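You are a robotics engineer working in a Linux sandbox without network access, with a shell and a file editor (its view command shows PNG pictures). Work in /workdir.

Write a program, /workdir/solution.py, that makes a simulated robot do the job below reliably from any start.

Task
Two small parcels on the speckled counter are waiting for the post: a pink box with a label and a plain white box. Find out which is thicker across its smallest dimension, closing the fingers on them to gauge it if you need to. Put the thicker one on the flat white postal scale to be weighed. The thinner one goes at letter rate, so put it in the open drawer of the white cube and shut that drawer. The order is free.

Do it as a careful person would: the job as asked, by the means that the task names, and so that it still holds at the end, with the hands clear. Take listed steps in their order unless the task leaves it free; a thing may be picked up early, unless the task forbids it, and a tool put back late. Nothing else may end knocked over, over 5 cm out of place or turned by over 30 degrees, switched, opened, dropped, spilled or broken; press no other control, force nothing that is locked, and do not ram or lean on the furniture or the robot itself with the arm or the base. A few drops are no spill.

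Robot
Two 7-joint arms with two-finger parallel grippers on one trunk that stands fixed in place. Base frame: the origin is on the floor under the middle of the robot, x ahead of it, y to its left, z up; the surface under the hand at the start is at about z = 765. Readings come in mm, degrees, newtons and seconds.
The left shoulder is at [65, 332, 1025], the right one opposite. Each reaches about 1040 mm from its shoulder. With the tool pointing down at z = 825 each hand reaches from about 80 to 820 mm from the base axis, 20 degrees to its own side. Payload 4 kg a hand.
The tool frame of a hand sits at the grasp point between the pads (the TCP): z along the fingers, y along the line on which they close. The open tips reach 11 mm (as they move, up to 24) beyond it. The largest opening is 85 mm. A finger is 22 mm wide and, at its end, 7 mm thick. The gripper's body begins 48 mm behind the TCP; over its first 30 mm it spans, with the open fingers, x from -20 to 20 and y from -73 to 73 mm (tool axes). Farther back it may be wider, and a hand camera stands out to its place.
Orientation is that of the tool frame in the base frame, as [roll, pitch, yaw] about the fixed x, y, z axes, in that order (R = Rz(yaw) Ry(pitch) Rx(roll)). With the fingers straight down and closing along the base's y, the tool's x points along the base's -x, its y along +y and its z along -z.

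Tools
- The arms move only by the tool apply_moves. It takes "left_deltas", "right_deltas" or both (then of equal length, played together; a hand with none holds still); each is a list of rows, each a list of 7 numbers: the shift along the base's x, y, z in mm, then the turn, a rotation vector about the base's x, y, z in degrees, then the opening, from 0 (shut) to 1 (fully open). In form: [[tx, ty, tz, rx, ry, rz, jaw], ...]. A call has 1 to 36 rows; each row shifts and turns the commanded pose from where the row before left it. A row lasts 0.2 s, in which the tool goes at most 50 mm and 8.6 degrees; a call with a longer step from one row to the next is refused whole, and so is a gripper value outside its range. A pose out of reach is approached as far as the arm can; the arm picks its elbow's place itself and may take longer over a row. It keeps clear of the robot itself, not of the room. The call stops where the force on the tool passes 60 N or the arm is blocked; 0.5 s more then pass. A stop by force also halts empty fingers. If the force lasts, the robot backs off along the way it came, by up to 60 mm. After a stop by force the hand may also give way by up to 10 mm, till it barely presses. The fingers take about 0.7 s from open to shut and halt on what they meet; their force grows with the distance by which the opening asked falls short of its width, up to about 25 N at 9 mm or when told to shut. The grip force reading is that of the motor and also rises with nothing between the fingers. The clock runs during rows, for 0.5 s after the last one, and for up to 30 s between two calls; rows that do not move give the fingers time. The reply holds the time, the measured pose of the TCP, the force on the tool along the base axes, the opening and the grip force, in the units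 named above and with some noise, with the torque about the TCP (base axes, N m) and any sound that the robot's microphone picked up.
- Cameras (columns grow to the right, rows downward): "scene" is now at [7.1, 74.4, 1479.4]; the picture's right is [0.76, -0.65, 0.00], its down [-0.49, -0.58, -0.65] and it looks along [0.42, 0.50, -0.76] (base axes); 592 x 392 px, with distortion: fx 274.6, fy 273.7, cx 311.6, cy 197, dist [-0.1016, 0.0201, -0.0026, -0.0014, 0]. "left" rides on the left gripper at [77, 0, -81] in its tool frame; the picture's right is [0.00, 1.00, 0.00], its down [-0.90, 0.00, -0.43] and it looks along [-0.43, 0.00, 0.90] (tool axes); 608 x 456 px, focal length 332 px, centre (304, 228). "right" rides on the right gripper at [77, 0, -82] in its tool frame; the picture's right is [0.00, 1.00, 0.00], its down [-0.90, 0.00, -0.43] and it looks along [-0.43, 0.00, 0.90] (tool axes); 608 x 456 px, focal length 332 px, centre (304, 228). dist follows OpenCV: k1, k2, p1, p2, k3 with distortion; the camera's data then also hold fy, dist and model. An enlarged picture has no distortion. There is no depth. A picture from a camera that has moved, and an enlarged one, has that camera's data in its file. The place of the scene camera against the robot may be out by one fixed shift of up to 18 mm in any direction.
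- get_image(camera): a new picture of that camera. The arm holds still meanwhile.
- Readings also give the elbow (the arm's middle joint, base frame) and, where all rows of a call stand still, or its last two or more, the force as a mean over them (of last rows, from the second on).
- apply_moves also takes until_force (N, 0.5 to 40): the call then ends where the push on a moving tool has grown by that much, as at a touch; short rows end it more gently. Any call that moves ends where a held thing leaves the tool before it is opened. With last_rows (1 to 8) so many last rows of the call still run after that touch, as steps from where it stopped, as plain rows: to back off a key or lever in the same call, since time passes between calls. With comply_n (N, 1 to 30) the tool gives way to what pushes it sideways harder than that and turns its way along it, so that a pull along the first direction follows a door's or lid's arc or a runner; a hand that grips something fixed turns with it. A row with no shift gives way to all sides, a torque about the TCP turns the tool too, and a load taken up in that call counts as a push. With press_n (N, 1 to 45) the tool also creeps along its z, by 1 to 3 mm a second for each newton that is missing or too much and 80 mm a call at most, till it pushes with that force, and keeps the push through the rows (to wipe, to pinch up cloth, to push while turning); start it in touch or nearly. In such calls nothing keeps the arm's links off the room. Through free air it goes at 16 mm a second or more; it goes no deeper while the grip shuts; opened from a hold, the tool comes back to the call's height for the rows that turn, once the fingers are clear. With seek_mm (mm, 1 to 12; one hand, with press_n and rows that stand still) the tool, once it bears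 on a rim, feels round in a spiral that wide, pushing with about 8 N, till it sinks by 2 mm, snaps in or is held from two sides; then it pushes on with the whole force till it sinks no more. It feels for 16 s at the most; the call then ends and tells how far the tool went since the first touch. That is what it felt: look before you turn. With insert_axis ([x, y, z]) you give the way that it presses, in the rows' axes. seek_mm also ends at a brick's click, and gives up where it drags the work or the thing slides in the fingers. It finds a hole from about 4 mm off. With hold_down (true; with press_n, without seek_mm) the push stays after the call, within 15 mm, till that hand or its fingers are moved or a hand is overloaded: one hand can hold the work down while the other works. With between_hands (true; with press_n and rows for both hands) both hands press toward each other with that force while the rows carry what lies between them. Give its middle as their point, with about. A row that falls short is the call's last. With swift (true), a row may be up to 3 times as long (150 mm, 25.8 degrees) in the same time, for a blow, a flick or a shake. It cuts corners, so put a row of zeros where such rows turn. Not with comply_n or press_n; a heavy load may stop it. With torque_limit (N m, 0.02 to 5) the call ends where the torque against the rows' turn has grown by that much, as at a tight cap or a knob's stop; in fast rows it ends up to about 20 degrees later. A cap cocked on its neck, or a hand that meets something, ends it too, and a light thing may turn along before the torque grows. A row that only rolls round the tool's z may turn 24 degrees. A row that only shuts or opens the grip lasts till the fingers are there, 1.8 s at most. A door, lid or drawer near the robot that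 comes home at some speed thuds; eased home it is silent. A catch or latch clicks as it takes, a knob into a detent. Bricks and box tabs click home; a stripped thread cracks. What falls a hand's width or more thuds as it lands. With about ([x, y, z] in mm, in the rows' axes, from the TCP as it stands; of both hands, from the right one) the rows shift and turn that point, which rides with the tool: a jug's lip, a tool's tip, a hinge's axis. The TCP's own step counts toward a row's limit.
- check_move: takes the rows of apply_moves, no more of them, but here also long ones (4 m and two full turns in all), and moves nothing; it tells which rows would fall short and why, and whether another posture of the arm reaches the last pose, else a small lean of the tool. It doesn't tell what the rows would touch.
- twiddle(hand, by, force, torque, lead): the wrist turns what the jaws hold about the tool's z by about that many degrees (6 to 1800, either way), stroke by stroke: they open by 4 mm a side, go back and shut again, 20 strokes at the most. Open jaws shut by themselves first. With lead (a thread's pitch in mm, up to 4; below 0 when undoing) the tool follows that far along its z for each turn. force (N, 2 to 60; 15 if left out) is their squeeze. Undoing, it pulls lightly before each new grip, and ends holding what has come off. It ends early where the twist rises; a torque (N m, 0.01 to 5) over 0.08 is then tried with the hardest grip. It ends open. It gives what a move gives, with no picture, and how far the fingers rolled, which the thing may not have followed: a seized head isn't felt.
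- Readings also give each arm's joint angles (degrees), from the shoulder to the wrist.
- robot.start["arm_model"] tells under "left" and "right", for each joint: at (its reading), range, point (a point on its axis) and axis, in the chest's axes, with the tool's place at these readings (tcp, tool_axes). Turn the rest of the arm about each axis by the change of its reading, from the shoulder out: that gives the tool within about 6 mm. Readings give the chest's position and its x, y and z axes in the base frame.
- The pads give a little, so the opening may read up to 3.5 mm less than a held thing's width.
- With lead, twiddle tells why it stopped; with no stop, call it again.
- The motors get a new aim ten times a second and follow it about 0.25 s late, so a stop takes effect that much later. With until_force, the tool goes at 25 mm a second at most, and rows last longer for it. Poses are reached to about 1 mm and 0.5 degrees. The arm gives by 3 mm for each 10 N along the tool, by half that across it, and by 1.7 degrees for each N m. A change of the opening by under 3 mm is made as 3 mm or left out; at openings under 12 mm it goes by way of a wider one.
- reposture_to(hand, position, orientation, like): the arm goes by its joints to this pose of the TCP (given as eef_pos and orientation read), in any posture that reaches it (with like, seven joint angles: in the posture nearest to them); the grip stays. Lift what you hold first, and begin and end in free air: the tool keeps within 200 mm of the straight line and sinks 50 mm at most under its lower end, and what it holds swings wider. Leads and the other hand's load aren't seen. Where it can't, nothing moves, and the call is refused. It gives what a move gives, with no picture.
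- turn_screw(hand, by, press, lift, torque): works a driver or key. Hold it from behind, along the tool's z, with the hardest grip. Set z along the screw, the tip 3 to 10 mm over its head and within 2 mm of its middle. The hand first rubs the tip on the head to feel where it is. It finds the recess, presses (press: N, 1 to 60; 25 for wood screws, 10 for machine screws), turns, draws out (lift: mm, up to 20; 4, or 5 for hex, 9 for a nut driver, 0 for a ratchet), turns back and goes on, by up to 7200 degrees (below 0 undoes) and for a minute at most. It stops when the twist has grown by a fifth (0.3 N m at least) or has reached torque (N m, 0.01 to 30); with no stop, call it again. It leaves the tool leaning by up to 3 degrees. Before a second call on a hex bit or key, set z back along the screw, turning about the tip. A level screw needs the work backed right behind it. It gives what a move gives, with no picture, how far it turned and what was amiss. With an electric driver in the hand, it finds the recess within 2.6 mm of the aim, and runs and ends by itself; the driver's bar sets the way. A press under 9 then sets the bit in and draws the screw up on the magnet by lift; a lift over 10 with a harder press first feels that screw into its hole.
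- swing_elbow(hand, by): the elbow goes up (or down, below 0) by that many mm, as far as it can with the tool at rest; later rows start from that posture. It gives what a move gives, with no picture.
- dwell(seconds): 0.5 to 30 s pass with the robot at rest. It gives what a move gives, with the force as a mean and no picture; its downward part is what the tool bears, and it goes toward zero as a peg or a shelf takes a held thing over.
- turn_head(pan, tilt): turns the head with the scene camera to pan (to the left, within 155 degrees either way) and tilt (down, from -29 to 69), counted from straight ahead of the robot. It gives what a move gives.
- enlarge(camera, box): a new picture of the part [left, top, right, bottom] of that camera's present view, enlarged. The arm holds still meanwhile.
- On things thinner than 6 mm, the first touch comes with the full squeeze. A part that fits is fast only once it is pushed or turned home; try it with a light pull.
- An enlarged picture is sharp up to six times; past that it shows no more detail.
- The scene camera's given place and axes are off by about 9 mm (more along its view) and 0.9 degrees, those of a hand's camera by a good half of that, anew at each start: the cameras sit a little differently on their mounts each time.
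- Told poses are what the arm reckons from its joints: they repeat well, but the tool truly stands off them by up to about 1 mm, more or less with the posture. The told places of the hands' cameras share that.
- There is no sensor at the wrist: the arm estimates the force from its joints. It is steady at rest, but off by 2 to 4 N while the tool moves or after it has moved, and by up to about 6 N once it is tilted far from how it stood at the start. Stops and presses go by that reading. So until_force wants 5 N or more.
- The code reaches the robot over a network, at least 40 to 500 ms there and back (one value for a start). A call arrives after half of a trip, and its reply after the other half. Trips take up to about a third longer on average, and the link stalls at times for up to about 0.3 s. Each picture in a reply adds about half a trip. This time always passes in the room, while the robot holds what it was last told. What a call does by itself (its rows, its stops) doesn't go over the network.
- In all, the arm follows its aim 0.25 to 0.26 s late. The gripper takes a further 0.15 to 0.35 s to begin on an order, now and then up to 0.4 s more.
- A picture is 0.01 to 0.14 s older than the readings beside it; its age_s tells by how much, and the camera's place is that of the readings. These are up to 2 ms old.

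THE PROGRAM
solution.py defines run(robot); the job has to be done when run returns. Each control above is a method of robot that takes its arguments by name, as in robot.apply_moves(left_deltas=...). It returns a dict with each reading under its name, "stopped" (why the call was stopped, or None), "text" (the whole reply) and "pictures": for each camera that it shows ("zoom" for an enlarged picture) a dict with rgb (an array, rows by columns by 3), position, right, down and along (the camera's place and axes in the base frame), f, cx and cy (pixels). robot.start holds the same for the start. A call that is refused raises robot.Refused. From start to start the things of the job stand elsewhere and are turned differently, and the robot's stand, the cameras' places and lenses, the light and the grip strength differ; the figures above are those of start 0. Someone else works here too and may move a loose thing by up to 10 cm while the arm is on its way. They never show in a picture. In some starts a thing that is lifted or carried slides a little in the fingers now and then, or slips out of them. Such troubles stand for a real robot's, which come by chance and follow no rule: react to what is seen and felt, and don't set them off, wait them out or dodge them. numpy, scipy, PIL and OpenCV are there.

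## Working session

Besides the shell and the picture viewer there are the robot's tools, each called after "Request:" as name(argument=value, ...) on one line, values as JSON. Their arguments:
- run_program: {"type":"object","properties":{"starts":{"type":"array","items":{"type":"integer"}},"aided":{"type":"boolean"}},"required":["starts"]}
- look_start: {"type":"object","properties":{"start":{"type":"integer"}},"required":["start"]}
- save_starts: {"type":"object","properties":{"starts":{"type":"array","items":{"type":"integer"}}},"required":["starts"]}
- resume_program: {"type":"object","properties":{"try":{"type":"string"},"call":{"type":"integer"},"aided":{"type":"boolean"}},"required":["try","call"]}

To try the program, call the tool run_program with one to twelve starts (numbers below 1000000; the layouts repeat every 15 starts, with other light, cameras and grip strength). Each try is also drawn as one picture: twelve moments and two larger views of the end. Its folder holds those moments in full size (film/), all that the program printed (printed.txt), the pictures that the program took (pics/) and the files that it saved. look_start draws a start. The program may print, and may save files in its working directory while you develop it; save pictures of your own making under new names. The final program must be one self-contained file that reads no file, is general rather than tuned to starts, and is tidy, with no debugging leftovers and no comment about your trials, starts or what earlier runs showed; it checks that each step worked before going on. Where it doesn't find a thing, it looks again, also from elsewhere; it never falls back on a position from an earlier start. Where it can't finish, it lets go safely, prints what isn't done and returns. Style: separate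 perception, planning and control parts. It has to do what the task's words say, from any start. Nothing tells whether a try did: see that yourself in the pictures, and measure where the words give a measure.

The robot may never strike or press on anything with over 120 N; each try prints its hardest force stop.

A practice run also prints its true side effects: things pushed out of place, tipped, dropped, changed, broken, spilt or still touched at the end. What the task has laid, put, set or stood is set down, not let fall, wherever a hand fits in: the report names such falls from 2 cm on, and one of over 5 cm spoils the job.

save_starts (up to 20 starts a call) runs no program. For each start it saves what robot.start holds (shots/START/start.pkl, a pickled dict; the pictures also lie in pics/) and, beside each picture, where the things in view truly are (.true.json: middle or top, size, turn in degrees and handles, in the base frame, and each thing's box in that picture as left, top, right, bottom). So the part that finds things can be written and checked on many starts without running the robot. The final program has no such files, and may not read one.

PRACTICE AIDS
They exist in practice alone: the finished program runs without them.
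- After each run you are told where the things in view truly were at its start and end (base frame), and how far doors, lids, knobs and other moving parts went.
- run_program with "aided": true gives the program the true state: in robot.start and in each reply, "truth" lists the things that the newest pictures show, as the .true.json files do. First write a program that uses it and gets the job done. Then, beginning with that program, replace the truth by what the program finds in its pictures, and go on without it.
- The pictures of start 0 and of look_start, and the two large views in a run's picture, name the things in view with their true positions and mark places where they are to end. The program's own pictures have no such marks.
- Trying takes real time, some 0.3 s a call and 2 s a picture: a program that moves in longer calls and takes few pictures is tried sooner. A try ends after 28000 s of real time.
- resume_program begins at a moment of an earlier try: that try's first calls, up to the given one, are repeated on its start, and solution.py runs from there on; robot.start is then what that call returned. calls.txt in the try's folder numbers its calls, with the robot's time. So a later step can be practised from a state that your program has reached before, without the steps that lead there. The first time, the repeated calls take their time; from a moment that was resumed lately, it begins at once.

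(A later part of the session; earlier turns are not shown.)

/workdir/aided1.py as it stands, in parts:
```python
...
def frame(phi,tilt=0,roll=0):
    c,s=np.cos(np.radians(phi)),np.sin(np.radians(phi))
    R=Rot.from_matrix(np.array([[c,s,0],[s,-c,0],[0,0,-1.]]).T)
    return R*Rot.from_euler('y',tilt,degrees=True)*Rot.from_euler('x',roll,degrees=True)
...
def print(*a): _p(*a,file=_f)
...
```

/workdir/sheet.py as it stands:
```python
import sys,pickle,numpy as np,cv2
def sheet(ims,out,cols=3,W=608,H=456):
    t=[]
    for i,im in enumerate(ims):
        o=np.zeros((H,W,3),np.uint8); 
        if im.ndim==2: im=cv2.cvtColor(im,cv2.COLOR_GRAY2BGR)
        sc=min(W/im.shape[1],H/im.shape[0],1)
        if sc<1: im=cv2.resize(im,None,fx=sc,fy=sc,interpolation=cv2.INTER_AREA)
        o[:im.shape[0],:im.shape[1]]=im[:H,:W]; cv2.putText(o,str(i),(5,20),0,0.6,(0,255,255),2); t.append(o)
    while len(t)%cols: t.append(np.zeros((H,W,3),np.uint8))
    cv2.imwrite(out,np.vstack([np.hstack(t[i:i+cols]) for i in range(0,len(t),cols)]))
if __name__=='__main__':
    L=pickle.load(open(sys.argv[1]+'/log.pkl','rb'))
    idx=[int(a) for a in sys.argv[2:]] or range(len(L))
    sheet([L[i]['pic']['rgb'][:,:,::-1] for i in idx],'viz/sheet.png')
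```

View /workdir/viz/sheet.png

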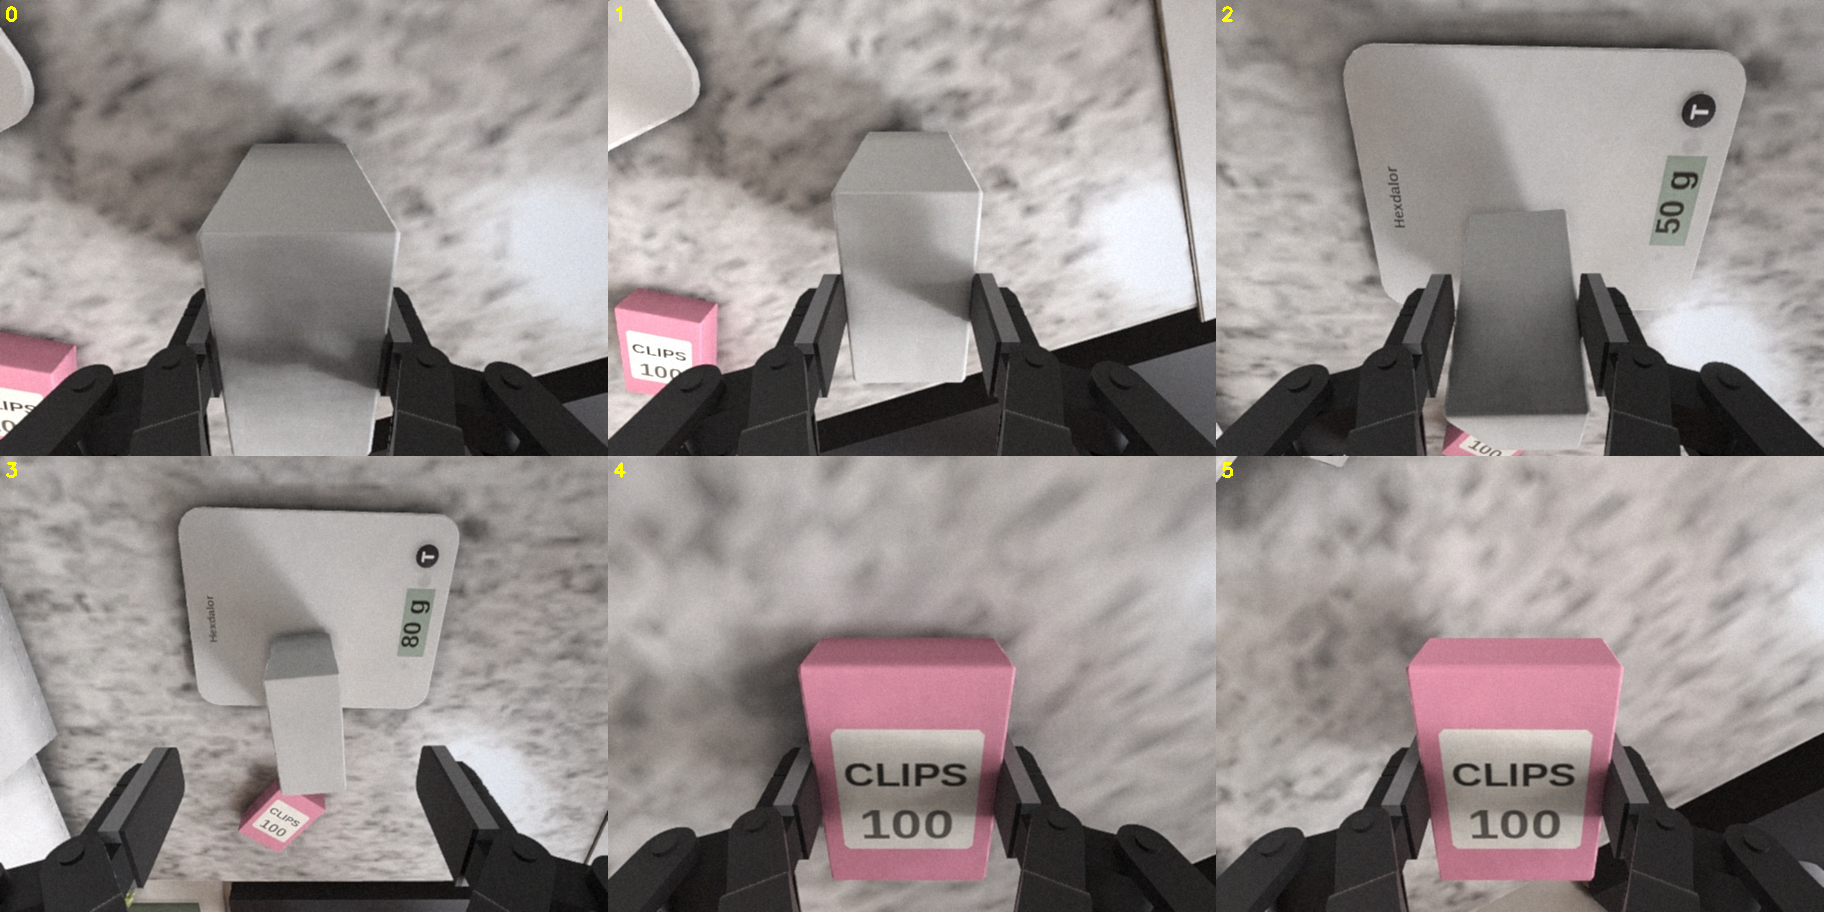

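```bash
cd /workdir; mkdir -p src
cat > src/a_head.py <<'E'
"""Sort two parcels by thickness: the thicker onto the postal scale, the thinner into the drawer.

Parts: geometry, perception (pictures -> things), planning (things -> hand poses),
control (poses -> robot calls) and the job, which ties them together.
Lengths are in mm, angles in degrees, forces in N, all in the base frame unless said otherwise.
"""
import itertools
from dataclasses import dataclass, replace

import cv2
import numpy as np
from scipy.optimize import least_squares
from scipy.spatial.transform import Rotation

# =================================================================================================
# Geometry
# =================================================================================================

UP = np.array([0.0, 0.0, 1.0])
CORNERS = np.array(list(itertools.product((-0.5, 0.5), repeat=3)))


def turn(axis, degrees):
    """Rotation matrix about 'x', 'y' or 'z'; for an array of angles, one matrix each."""
    vector = np.multiply.outer(degrees, np.eye(3)["xyz".index(axis)])
    return Rotation.from_rotvec(vector, degrees=True).as_matrix()


def bearing(vector):
    return float(np.degrees(np.arctan2(vector[1], vector[0])))


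def wrap(angle, period=360.0):
    return (angle + period / 2) % period - period / 2


@dataclass(frozen=True)
class Box:
    """A cuboid; the columns of axes are the directions of its three sizes."""
    centre: np.ndarray
    size: np.ndarray
    axes: np.ndarray

    @staticmethod
    def spanning(xs, ys, zs):
        bounds = np.sort(np.array([xs, ys, zs], float))
        return Box(bounds.mean(1), bounds[:, 1] - bounds[:, 0], np.eye(3))

    def to_world(self, points):
        return self.centre + np.asarray(points, float) @ self.axes.T

    def to_local(self, points):
        return (np.asarray(points, float) - self.centre) @ self.axes

    def placed(self, origin, axes):
        """This box, given in the frame (origin, axes), in that frame's parent."""
        return Box(origin + axes @ self.centre, self.size, axes @ self.axes)

    def seen_from(self, origin, axes):
        """The inverse of placed."""
        return Box(axes.T @ (self.centre - origin), self.size, axes.T @ self.axes)

    def grown(self, margin):
        return replace(self, size=self.size + 2 * np.asarray(margin))

    def distance(self, points):
        """Signed distance of points from the surface, below zero inside."""
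        over = np.abs(self.to_local(points)) - self.size / 2
        return np.linalg.norm(np.maximum(over, 0), axis=-1) + np.minimum(over.max(-1), 0)

    def surface(self, spacing):
        """Points spread over the faces."""
        ticks = [np.linspace(-0.5, 0.5, int(np.ceil(s / spacing)) + 1) for s in self.size]
        points = np.array(list(itertools.product(*ticks)))
        return self.to_world(points[np.abs(points).max(1) == 0.5] * self.size)

    def upright(self):
        """The same cuboid with its most vertical axis last, pointing up, and its shorter side first."""
        up = int(np.abs(self.axes[2]).argmax())
        order = sorted(set(range(3)) - {up}, key=lambda i: self.size[i]) + [up]
        x, z = self.axes[:, order[0]], self.axes[:, up] * np.sign(self.axes[2, up])
        return Box(self.centre, self.size[order], np.column_stack([x, np.cross(z, x), z]))

    @property
    def corners(self):
        return self.to_world(CORNERS * self.size)

    @property
    def top(self):
        return float(self.corners[:, 2].max())

    @property
    def bottom(self):
        return float(self.corners[:, 2].min())

    @property
    def yaw(self):
        return bearing(self.axes[:, 0])

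    @property
    def tilt(self):
        return float(np.degrees(np.arccos(min(1.0, np.abs(self.axes[2]).max()))))


# =================================================================================================
# What is known beforehand: the shapes of the hand and of the furniture, not their places
# =================================================================================================

COUNTER_HEIGHT = 765.0
LEFT_SHOULDER = np.array([65.0, 332.0, 1025.0])
MAX_OPENING = 85.0


def finger_reach(opening):
    """How far the fingertips stand beyond the TCP."""
    return float(np.interp(opening, [0, 20, 40, 60, 72, 85], [24, 23.5, 21.5, 18, 15, 11]))


def hand_parts(opening):
    """The gripper and the wrist as boxes in the tool frame; the two fingertips come first."""
    half, tip = opening / 2, finger_reach(opening)
    knuckle = np.interp(opening, [0, MAX_OPENING], [56, 75])
    span = Box.spanning
    return ([span((-11, 11), (s * half, s * (half + 13)), (tip, tip - 38)) for s in (-1, 1)]
            + [span((-19, 19), (s * half, s * (half + 32)), (tip - 36, -50)) for s in (-1, 1)]
            + [span((-20, 20), (-knuckle, knuckle), (-46, -92)),   # linkage
               span((-38, 38), (-38, 38), (-92, -260)),            # body
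               span((-48, 48), (-48, 48), (-260, -360)),           # wrist joint
               span((38, 99), (-15, 15), (-77, -125)),             # camera on its stalk
               span((38, 78), (-48, 48), (-133, -162)),            # housing above the camera
               span((-55, -38), (-15, 15), (-80, -120))])          # block opposite the camera


def finger_parts(opening):
    """What the hand's own camera sees of the gripper, as boxes in the tool frame."""
    half, tip = opening / 2, finger_reach(opening)
    return hand_parts(opening)[:4] + [Box.spanning((-20, 20), (s * max(half - 22, 0), s * 76), (tip - 50, -75))
                                      for s in (-1, 1)]
E
cat > src/b_view.py <<'E'


# =================================================================================================
# Perception: pictures and their calibration
# =================================================================================================

def blur(image, sigma):
    return cv2.GaussianBlur(image, (0, 0), sigma)


def gradients(image):
    return (cv2.Sobel(image, cv2.CV_32F, 1, 0, scale=1 / 8), cv2.Sobel(image, cv2.CV_32F, 0, 1, scale=1 / 8))


class View:
    """One picture of the hand camera, with the camera's place and the maps worked out from it."""

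    def __init__(self, picture, tool, opening, mount=np.zeros(6)):
        self.rgb = np.asarray(picture["rgb"], np.float32)
        self.focal = float(picture["f"])
        self.middle = np.array([picture["cx"], picture["cy"]]) - 0.5
        self.told_position = np.array(picture["position"], float)
        self.told_axes = np.column_stack([picture["right"], picture["down"], picture["along"]])
        self.tool, self.opening = tool, opening
        self.grey = np.log(self.rgb.mean(2) + 10)
        self.calibrate(mount)

    def camera(self, mount):
        """Place and axes of the camera, given its mounting error (shift, rotation vector) in its own frame."""
        return (self.told_position + self.told_axes @ mount[:3],
                self.told_axes @ Rotation.from_rotvec(mount[3:], degrees=True).as_matrix())

    def calibrate(self, mount):
        self.position, self.axes = self.camera(mount)
        hidden = np.zeros(self.grey.shape, np.uint8)
        for part in finger_parts(self.opening):
            pixels = self.project(part.placed(*self.tool).corners)
            cv2.fillConvexPoly(hidden, cv2.convexHull(np.clip(pixels, -3000, 3000).astype(np.int32)), 1)
        self.free = cv2.dilate(hidden, np.ones((9, 9), np.uint8)) == 0
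        self.free[:2] = self.free[-2:] = self.free[:, :2] = self.free[:, -2:] = False
        self._edges = {}

    def project(self, points):
        local = (points - self.position) @ self.axes
        return self.middle + self.focal * local[..., :2] / np.maximum(local[..., 2:], 1.0)

    def on_plane(self, pixels, height, mount):
        """Where the rays through these pixels meet a level plane."""
        position, axes = self.camera(mount)
        rays = np.column_stack([(pixels - self.middle) / self.focal, np.ones(len(pixels))]) @ axes.T
        return position[:2] + rays[:, :2] * (height - position[2]) / rays[:, 2:]

    def sample(self, image, points):
        """Values of a map of this picture at a two-dimensional array of points; zero outside it."""
        return cv2.remap(image, self.project(points).astype(np.float32), None, cv2.INTER_LINEAR)

    def sees(self, points):
        return self.sample(self.free.astype(np.float32), points) > 0.99


class Grid:
    """A level raster over the stretch of counter that the left hand can work on."""
    LOW, HIGH = np.array([120.0, -200.0]), np.array([900.0, 1020.0])

    def __init__(self, height, cell):
        self.cell, self.height = cell, height
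        xs, ys = (np.arange(low, high, cell) for low, high in zip(self.LOW, self.HIGH))
        self.points = np.dstack([*np.meshgrid(xs, ys), np.full((len(ys), len(xs)), height)])

    def to_world(self, cells):
        cells = np.asarray(cells, float).reshape(-1, 2)
        return np.column_stack([self.LOW + cells * self.cell, np.full(len(cells), self.height)])


def speckle_features(view, grid):
    """Pixels, places and descriptors of the distinctive spots, looked for in a view from straight above."""
    plan = view.sample(view.grey, grid.points)
    contrast = np.clip(128 + 500 * (plan - blur(plan, 8)), 0, 255).astype(np.uint8)
    usable = cv2.erode(view.sees(grid.points).astype(np.uint8), np.ones((21, 21), np.uint8))
    spots, descriptors = cv2.SIFT_create(1500, enable_precise_upscale=True).detectAndCompute(contrast, usable)
    places = grid.to_world([spot.pt for spot in spots])
    return view.project(places), places, descriptors


def calibrate_on_counter(views):
    """The camera's mounting error and the counter's height at which the speckles of all views coincide."""
    features = [speckle_features(view, Grid(COUNTER_HEIGHT, 1.5)) for view in views]
    pairs = []
    for (a, (pixels_a, places_a, found_a)), (b, (pixels_b, places_b, found_b)) in itertools.combinations(
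            zip(views, features), 2):
        if min(len(places_a), len(places_b)) < 2:
            continue
        matches = [(best.queryIdx, best.trainIdx) for best, second in cv2.BFMatcher().knnMatch(found_a, found_b, k=2)
                   if best.distance < 0.75 * second.distance
                   and np.linalg.norm(places_a[best.queryIdx] - places_b[best.trainIdx]) < 80]
        if len(matches) >= 8:
            i, j = np.array(matches)[::1 + len(matches) // 60].T
            pairs.append((a, pixels_a[i], b, pixels_b[j]))

    def misfit(guess):
        mount, height = guess[:6], COUNTER_HEIGHT + guess[6]
        gaps = [(a.on_plane(pa, height, mount) - b.on_plane(pb, height, mount)).ravel() / 4 for a, pa, b, pb in pairs]
        return np.concatenate(gaps + [guess / [4, 4, 4, 0.5, 0.5, 0.5, 1]])

    guess = np.zeros(7)
    for tolerance in (2.0, 0.3):
        guess = least_squares(misfit, guess, loss="cauchy", f_scale=tolerance).x
    return guess[:6], COUNTER_HEIGHT + guess[6]
E
cat > dev.py <<'E'
import pickle,glob,time,os,sys
import numpy as np
for _f in sorted(glob.glob('/workdir/src/[a-y]_*.py')): exec(compile(open(_f).read(),_f,'exec'))
from sheet import sheet
RUNS=sorted(glob.glob('/workdir/runs/00[57]_*'),key=lambda d:int(d.split('start')[1]))
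def mkview(l,mount=np.zeros(6)):
    s=l['state']; R=Rotation.from_euler('xyz',s['left_orientation'],degrees=True).as_matrix()
    return View(l['pic'],(np.array(s['left_eef_pos']),R),s['left_gripper_width'],mount)
def load(d): return pickle.load(open(d+'/log.pkl','rb'))
def calib(d,L,redo=False):
    f=d+'/calib.pkl'
    if redo or not os.path.exists(f): pickle.dump(calibrate_on_counter([mkview(l) for l in L if l['tag']=='survey']),open(f,'wb'))
    return pickle.load(open(f,'rb'))
def tbox(t): return Box(np.array(t['centre'],float),np.array(t['size'],float),turn('z',t['yaw']))
def draw(v,boxes,col=(0,255,0),im=None):
    if im is None:
        im=np.ascontiguousarray((255*(v.rgb[:,:,::-1]/255)**.8).astype(np.uint8)); im[~v.free,0]=200
    for b in boxes:
        p=v.project(b.corners)
        for i in range(8):
            for k in (1,2,4):
                if not i&k: cv2.line(im,tuple(np.clip(p[i]*8,-1e5,1e5).astype(int).tolist()),tuple(np.clip(p[i|k]*8,-1e5,1e5).astype(int).tolist()),col,1,cv2.LINE_AA,3)
    return im
np.set_printoptions(precision=1,suppress=True,linewidth=200)
E
cat > t1.py <<'E'
from dev import *
ims=[]
for d in RUNS:
    L=load(d); t=time.time(); m,z=calib(d,L,True); print(d[-7:],m.round(2),round(z,1),round(time.time()-t,1))
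    if len(ims)<6:
        l=[l for l in L if l['tag'].startswith(['pre tag','pre clip','held'][len(ims)%3])][0]
        ims.append(draw(mkview(l,m),[tbox(t) for t in l['truth'] if t['name'] in('tag pack','clip box','postal scale')]))
sheet(ims,'viz/sheet.png')
E
python3 t1.py
```

```text
_start0 [-1.7 -0.6 -2.1 -0.1 -0.6 -0.1] 762.9 2.3
_start1 [-0.8 -0.4 -2.  -0.2 -0.  -0.1] 765.6 2.3
_start2 [-1.3 -5.8  3.2 -0.2  0.2  0.3] 757.0 2.0
_start3 [-0.6  1.2 -7.7  0.1  0.2  0.6] 763.6 2.0
_start4 [ 1.6 -0.5 -2.4 -0.1  0.1  0.3] 764.1 2.0
_start5 [ 2.4  4.5  4.1 -0.3  0.1  0.2] 765.2 2.1
_start6 [-0.   1.2 -3.1 -0.3  0.6 -0.5] 765.4 2.4
_start7 [ 3.4 -4.  -4.5  0.3  0.4  0.3] 764.7 2.0
_start8 [-1.   0.2 -7.   0.1  0.   0.1] 763.9 2.2
_start9 [-0.8 -2.3  7.3 -0.3  0.3 -0.2] 764.9 2.2
start10 [-3.1 -4.2 -8.3  0.1 -0.1 -0.2] 765.0 2.4
start11 [-6.6  4.1 -6.5 -0.2 -0.5 -0.2] 761.9 2.1
start12 [ 1.3  2.3  4.7 -0.3 -0.1 -0. ] 765.2 2.3
start13 [-0.9 -1.5  1.   0.1 -0.2 -0.1] 765.7 2.3
start14 [-3.9 -3.  13.8  0.1 -0.3  0.5] 764.9 2.1
```

View /workdir/viz/sheet.png

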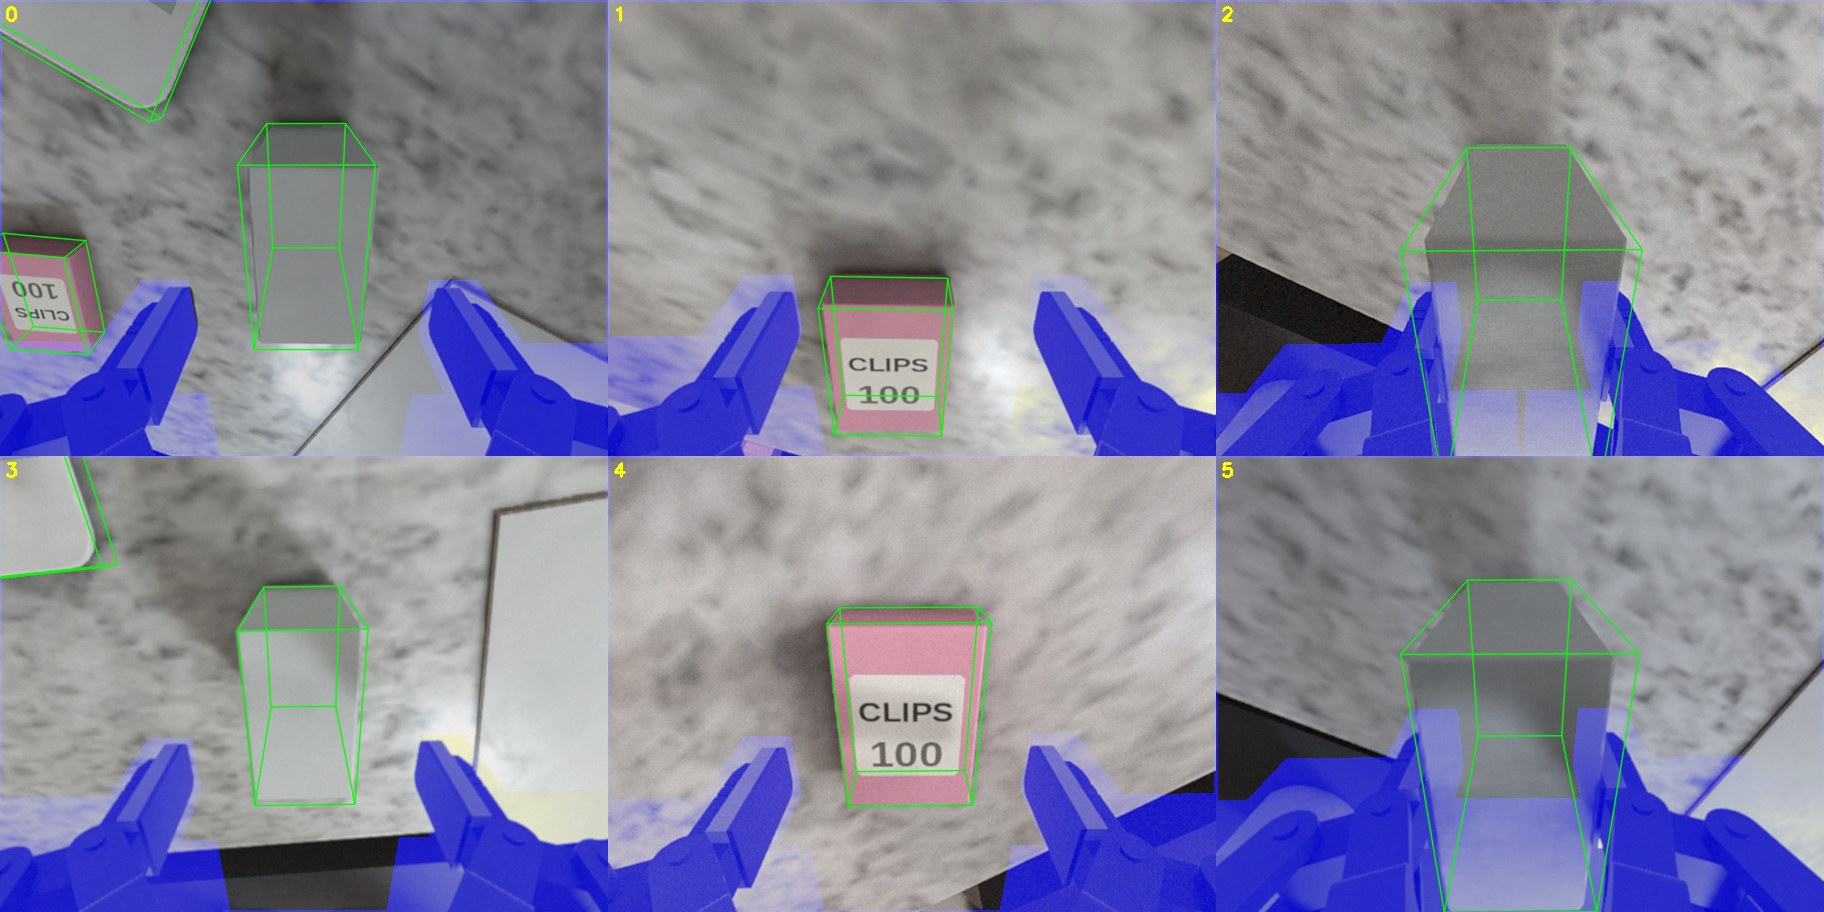

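```bash
cd /workdir && ls && ls src runs && cat src/a_head.py && cat src/b_view.py
```

```text
aided1.py
dev.py
explib.py
geo.py
pics
runs
sheet.py
shots
solution.py
src
start0
t1.py
truth.py
viz
runs:
002_start0
003_start1
004_start0
005_start0
005_start2
005_start5
006_start5
007_start1
007_start10
007_start11
007_start12
007_start13
007_start14
007_start3
007_start4
007_start6
007_start7
007_start8
007_start9

src:
a_head.py
b_view.py
"""Sort two parcels by thickness: the thicker onto the postal scale, the thinner into the drawer.

Parts: geometry, perception (pictures -> things), planning (things -> hand poses),
control (poses -> robot calls) and the job, which ties them together.
Lengths are in mm, angles in degrees, forces in N, all in the base frame unless said otherwise.
"""
import itertools
from dataclasses import dataclass, replace

import cv2
import numpy as np
from scipy.optimize import least_squares
from scipy.spatial.transform import Rotation

# =================================================================================================
# Geometry
# =================================================================================================

UP = np.array([0.0, 0.0, 1.0])
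CORNERS = np.array(list(itertools.product((-0.5, 0.5), repeat=3)))


def turn(axis, degrees):
    """Rotation matrix about 'x', 'y' or 'z'; for an array of angles, one matrix each."""
    vector = np.multiply.outer(degrees, np.eye(3)["xyz".index(axis)])
    return Rotation.from_rotvec(vector, degrees=True).as_matrix()


def bearing(vector):
    return float(np.degrees(np.arctan2(vector[1], vector[0])))


def wrap(angle, period=360.0):
    return (angle + period / 2) % period - period / 2


@dataclass(frozen=True)
class Box:
    """A cuboid; the columns of axes are the directions of its three sizes."""
    centre: np.ndarray
    size: np.ndarray
    axes: np.ndarray

    @staticmethod
    def spanning(xs, ys, zs):
        bounds = np.sort(np.array([xs, ys, zs], float))
        return Box(bounds.mean(1), bounds[:, 1] - bounds[:, 0], np.eye(3))

    def to_world(self, points):
        return self.centre + np.asarray(points, float) @ self.axes.T

    def to_local(self, points):
        return (np.asarray(points, float) - self.centre) @ self.axes

    def placed(self, origin, axes):
        """This box, given in the frame (origin, axes), in that frame's parent."""
        return Box(origin + axes @ self.centre, self.size, axes @ self.axes)

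    def seen_from(self, origin, axes):
        """The inverse of placed."""
        return Box(axes.T @ (self.centre - origin), self.size, axes.T @ self.axes)

    def grown(self, margin):
        return replace(self, size=self.size + 2 * np.asarray(margin))

    def distance(self, points):
        """Signed distance of points from the surface, below zero inside."""
        over = np.abs(self.to_local(points)) - self.size / 2
        return np.linalg.norm(np.maximum(over, 0), axis=-1) + np.minimum(over.max(-1), 0)

    def surface(self, spacing):
        """Points spread over the faces."""
        ticks = [np.linspace(-0.5, 0.5, int(np.ceil(s / spacing)) + 1) for s in self.size]
        points = np.array(list(itertools.product(*ticks)))
        return self.to_world(points[np.abs(points).max(1) == 0.5] * self.size)

    def upright(self):
        """The same cuboid with its most vertical axis last, pointing up, and its shorter side first."""
        up = int(np.abs(self.axes[2]).argmax())
        order = sorted(set(range(3)) - {up}, key=lambda i: self.size[i]) + [up]
        x, z = self.axes[:, order[0]], self.axes[:, up] * np.sign(self.axes[2, up])
        return Box(self.centre, self.size[order], np.column_stack([x, np.cross(z, x), z]))

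    @property
    def corners(self):
        return self.to_world(CORNERS * self.size)

    @property
    def top(self):
        return float(self.corners[:, 2].max())

    @property
    def bottom(self):
        return float(self.corners[:, 2].min())

    @property
    def yaw(self):
        return bearing(self.axes[:, 0])

    @property
    def tilt(self):
        return float(np.degrees(np.arccos(min(1.0, np.abs(self.axes[2]).max()))))


# =================================================================================================
# What is known beforehand: the shapes of the hand and of the furniture, not their places
# =================================================================================================

COUNTER_HEIGHT = 765.0
LEFT_SHOULDER = np.array([65.0, 332.0, 1025.0])
MAX_OPENING = 85.0


def finger_reach(opening):
    """How far the fingertips stand beyond the TCP."""
    return float(np.interp(opening, [0, 20, 40, 60, 72, 85], [24, 23.5, 21.5, 18, 15, 11]))


def hand_parts(opening):
    """The gripper and the wrist as boxes in the tool frame; the two fingertips come first."""
    half, tip = opening / 2, finger_reach(opening)
    knuckle = np.interp(opening, [0, MAX_OPENING], [56, 75])
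    span = Box.spanning
    return ([span((-11, 11), (s * half, s * (half + 13)), (tip, tip - 38)) for s in (-1, 1)]
            + [span((-19, 19), (s * half, s * (half + 32)), (tip - 36, -50)) for s in (-1, 1)]
            + [span((-20, 20), (-knuckle, knuckle), (-46, -92)),   # linkage
               span((-38, 38), (-38, 38), (-92, -260)),            # body
               span((-48, 48), (-48, 48), (-260, -360)),           # wrist joint
               span((38, 99), (-15, 15), (-77, -125)),             # camera on its stalk
               span((38, 78), (-48, 48), (-133, -162)),            # housing above the camera
               span((-55, -38), (-15, 15), (-80, -120))])          # block opposite the camera


def finger_parts(opening):
    """What the hand's own camera sees of the gripper, as boxes in the tool frame."""
    half, tip = opening / 2, finger_reach(opening)
    return hand_parts(opening)[:4] + [Box.spanning((-20, 20), (s * max(half - 22, 0), s * 76), (tip - 50, -75))
                                      for s in (-1, 1)]


# =================================================================================================
# Perception: pictures and their calibration
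# =================================================================================================

def blur(image, sigma):
    return cv2.GaussianBlur(image, (0, 0), sigma)


def gradients(image):
    return (cv2.Sobel(image, cv2.CV_32F, 1, 0, scale=1 / 8), cv2.Sobel(image, cv2.CV_32F, 0, 1, scale=1 / 8))


class View:
    """One picture of the hand camera, with the camera's place and the maps worked out from it."""

    def __init__(self, picture, tool, opening, mount=np.zeros(6)):
        self.rgb = np.asarray(picture["rgb"], np.float32)
        self.focal = float(picture["f"])
        self.middle = np.array([picture["cx"], picture["cy"]]) - 0.5
        self.told_position = np.array(picture["position"], float)
        self.told_axes = np.column_stack([picture["right"], picture["down"], picture["along"]])
        self.tool, self.opening = tool, opening
        self.grey = np.log(self.rgb.mean(2) + 10)
        self.calibrate(mount)

    def camera(self, mount):
        """Place and axes of the camera, given its mounting error (shift, rotation vector) in its own frame."""
        return (self.told_position + self.told_axes @ mount[:3],
                self.told_axes @ Rotation.from_rotvec(mount[3:], degrees=True).as_matrix())

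    def calibrate(self, mount):
        self.position, self.axes = self.camera(mount)
        hidden = np.zeros(self.grey.shape, np.uint8)
        for part in finger_parts(self.opening):
            pixels = self.project(part.placed(*self.tool).corners)
            cv2.fillConvexPoly(hidden, cv2.convexHull(np.clip(pixels, -3000, 3000).astype(np.int32)), 1)
        self.free = cv2.dilate(hidden, np.ones((9, 9), np.uint8)) == 0
        self.free[:2] = self.free[-2:] = self.free[:, :2] = self.free[:, -2:] = False
        self._edges = {}

    def project(self, points):
        local = (points - self.position) @ self.axes
        return self.middle + self.focal * local[..., :2] / np.maximum(local[..., 2:], 1.0)

    def on_plane(self, pixels, height, mount):
        """Where the rays through these pixels meet a level plane."""
        position, axes = self.camera(mount)
        rays = np.column_stack([(pixels - self.middle) / self.focal, np.ones(len(pixels))]) @ axes.T
        return position[:2] + rays[:, :2] * (height - position[2]) / rays[:, 2:]

    def sample(self, image, points):
        """Values of a map of this picture at a two-dimensional array of points; zero outside it."""
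        return cv2.remap(image, self.project(points).astype(np.float32), None, cv2.INTER_LINEAR)

    def sees(self, points):
        return self.sample(self.free.astype(np.float32), points) > 0.99


class Grid:
    """A level raster over the stretch of counter that the left hand can work on."""
    LOW, HIGH = np.array([120.0, -200.0]), np.array([900.0, 1020.0])

    def __init__(self, height, cell):
        self.cell, self.height = cell, height
        xs, ys = (np.arange(low, high, cell) for low, high in zip(self.LOW, self.HIGH))
        self.points = np.dstack([*np.meshgrid(xs, ys), np.full((len(ys), len(xs)), height)])

    def to_world(self, cells):
        cells = np.asarray(cells, float).reshape(-1, 2)
        return np.column_stack([self.LOW + cells * self.cell, np.full(len(cells), self.height)])


def speckle_features(view, grid):
    """Pixels, places and descriptors of the distinctive spots, looked for in a view from straight above."""
    plan = view.sample(view.grey, grid.points)
    contrast = np.clip(128 + 500 * (plan - blur(plan, 8)), 0, 255).astype(np.uint8)
    usable = cv2.erode(view.sees(grid.points).astype(np.uint8), np.ones((21, 21), np.uint8))
    spots, descriptors = cv2.SIFT_create(1500, enable_precise_upscale=True).detectAndCompute(contrast, usable)
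    places = grid.to_world([spot.pt for spot in spots])
    return view.project(places), places, descriptors


def calibrate_on_counter(views):
    """The camera's mounting error and the counter's height at which the speckles of all views coincide."""
    features = [speckle_features(view, Grid(COUNTER_HEIGHT, 1.5)) for view in views]
    pairs = []
    for (a, (pixels_a, places_a, found_a)), (b, (pixels_b, places_b, found_b)) in itertools.combinations(
            zip(views, features), 2):
        if min(len(places_a), len(places_b)) < 2:
            continue
        matches = [(best.queryIdx, best.trainIdx) for best, second in cv2.BFMatcher().knnMatch(found_a, found_b, k=2)
                   if best.distance < 0.75 * second.distance
                   and np.linalg.norm(places_a[best.queryIdx] - places_b[best.trainIdx]) < 80]
        if len(matches) >= 8:
            i, j = np.array(matches)[::1 + len(matches) // 60].T
            pairs.append((a, pixels_a[i], b, pixels_b[j]))

    def misfit(guess):
        mount, height = guess[:6], COUNTER_HEIGHT + guess[6]
        gaps = [(a.on_plane(pa, height, mount) - b.on_plane(pb, height, mount)).ravel() / 4 for a, pa, b, pb in pairs]
        return np.concatenate(gaps + [guess / [4, 4, 4, 0.5, 0.5, 0.5, 1]])

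    guess = np.zeros(7)
    for tolerance in (2.0, 0.3):
        guess = least_squares(misfit, guess, loss="cauchy", f_scale=tolerance).x
    return guess[:6], COUNTER_HEIGHT + guess[6]
```

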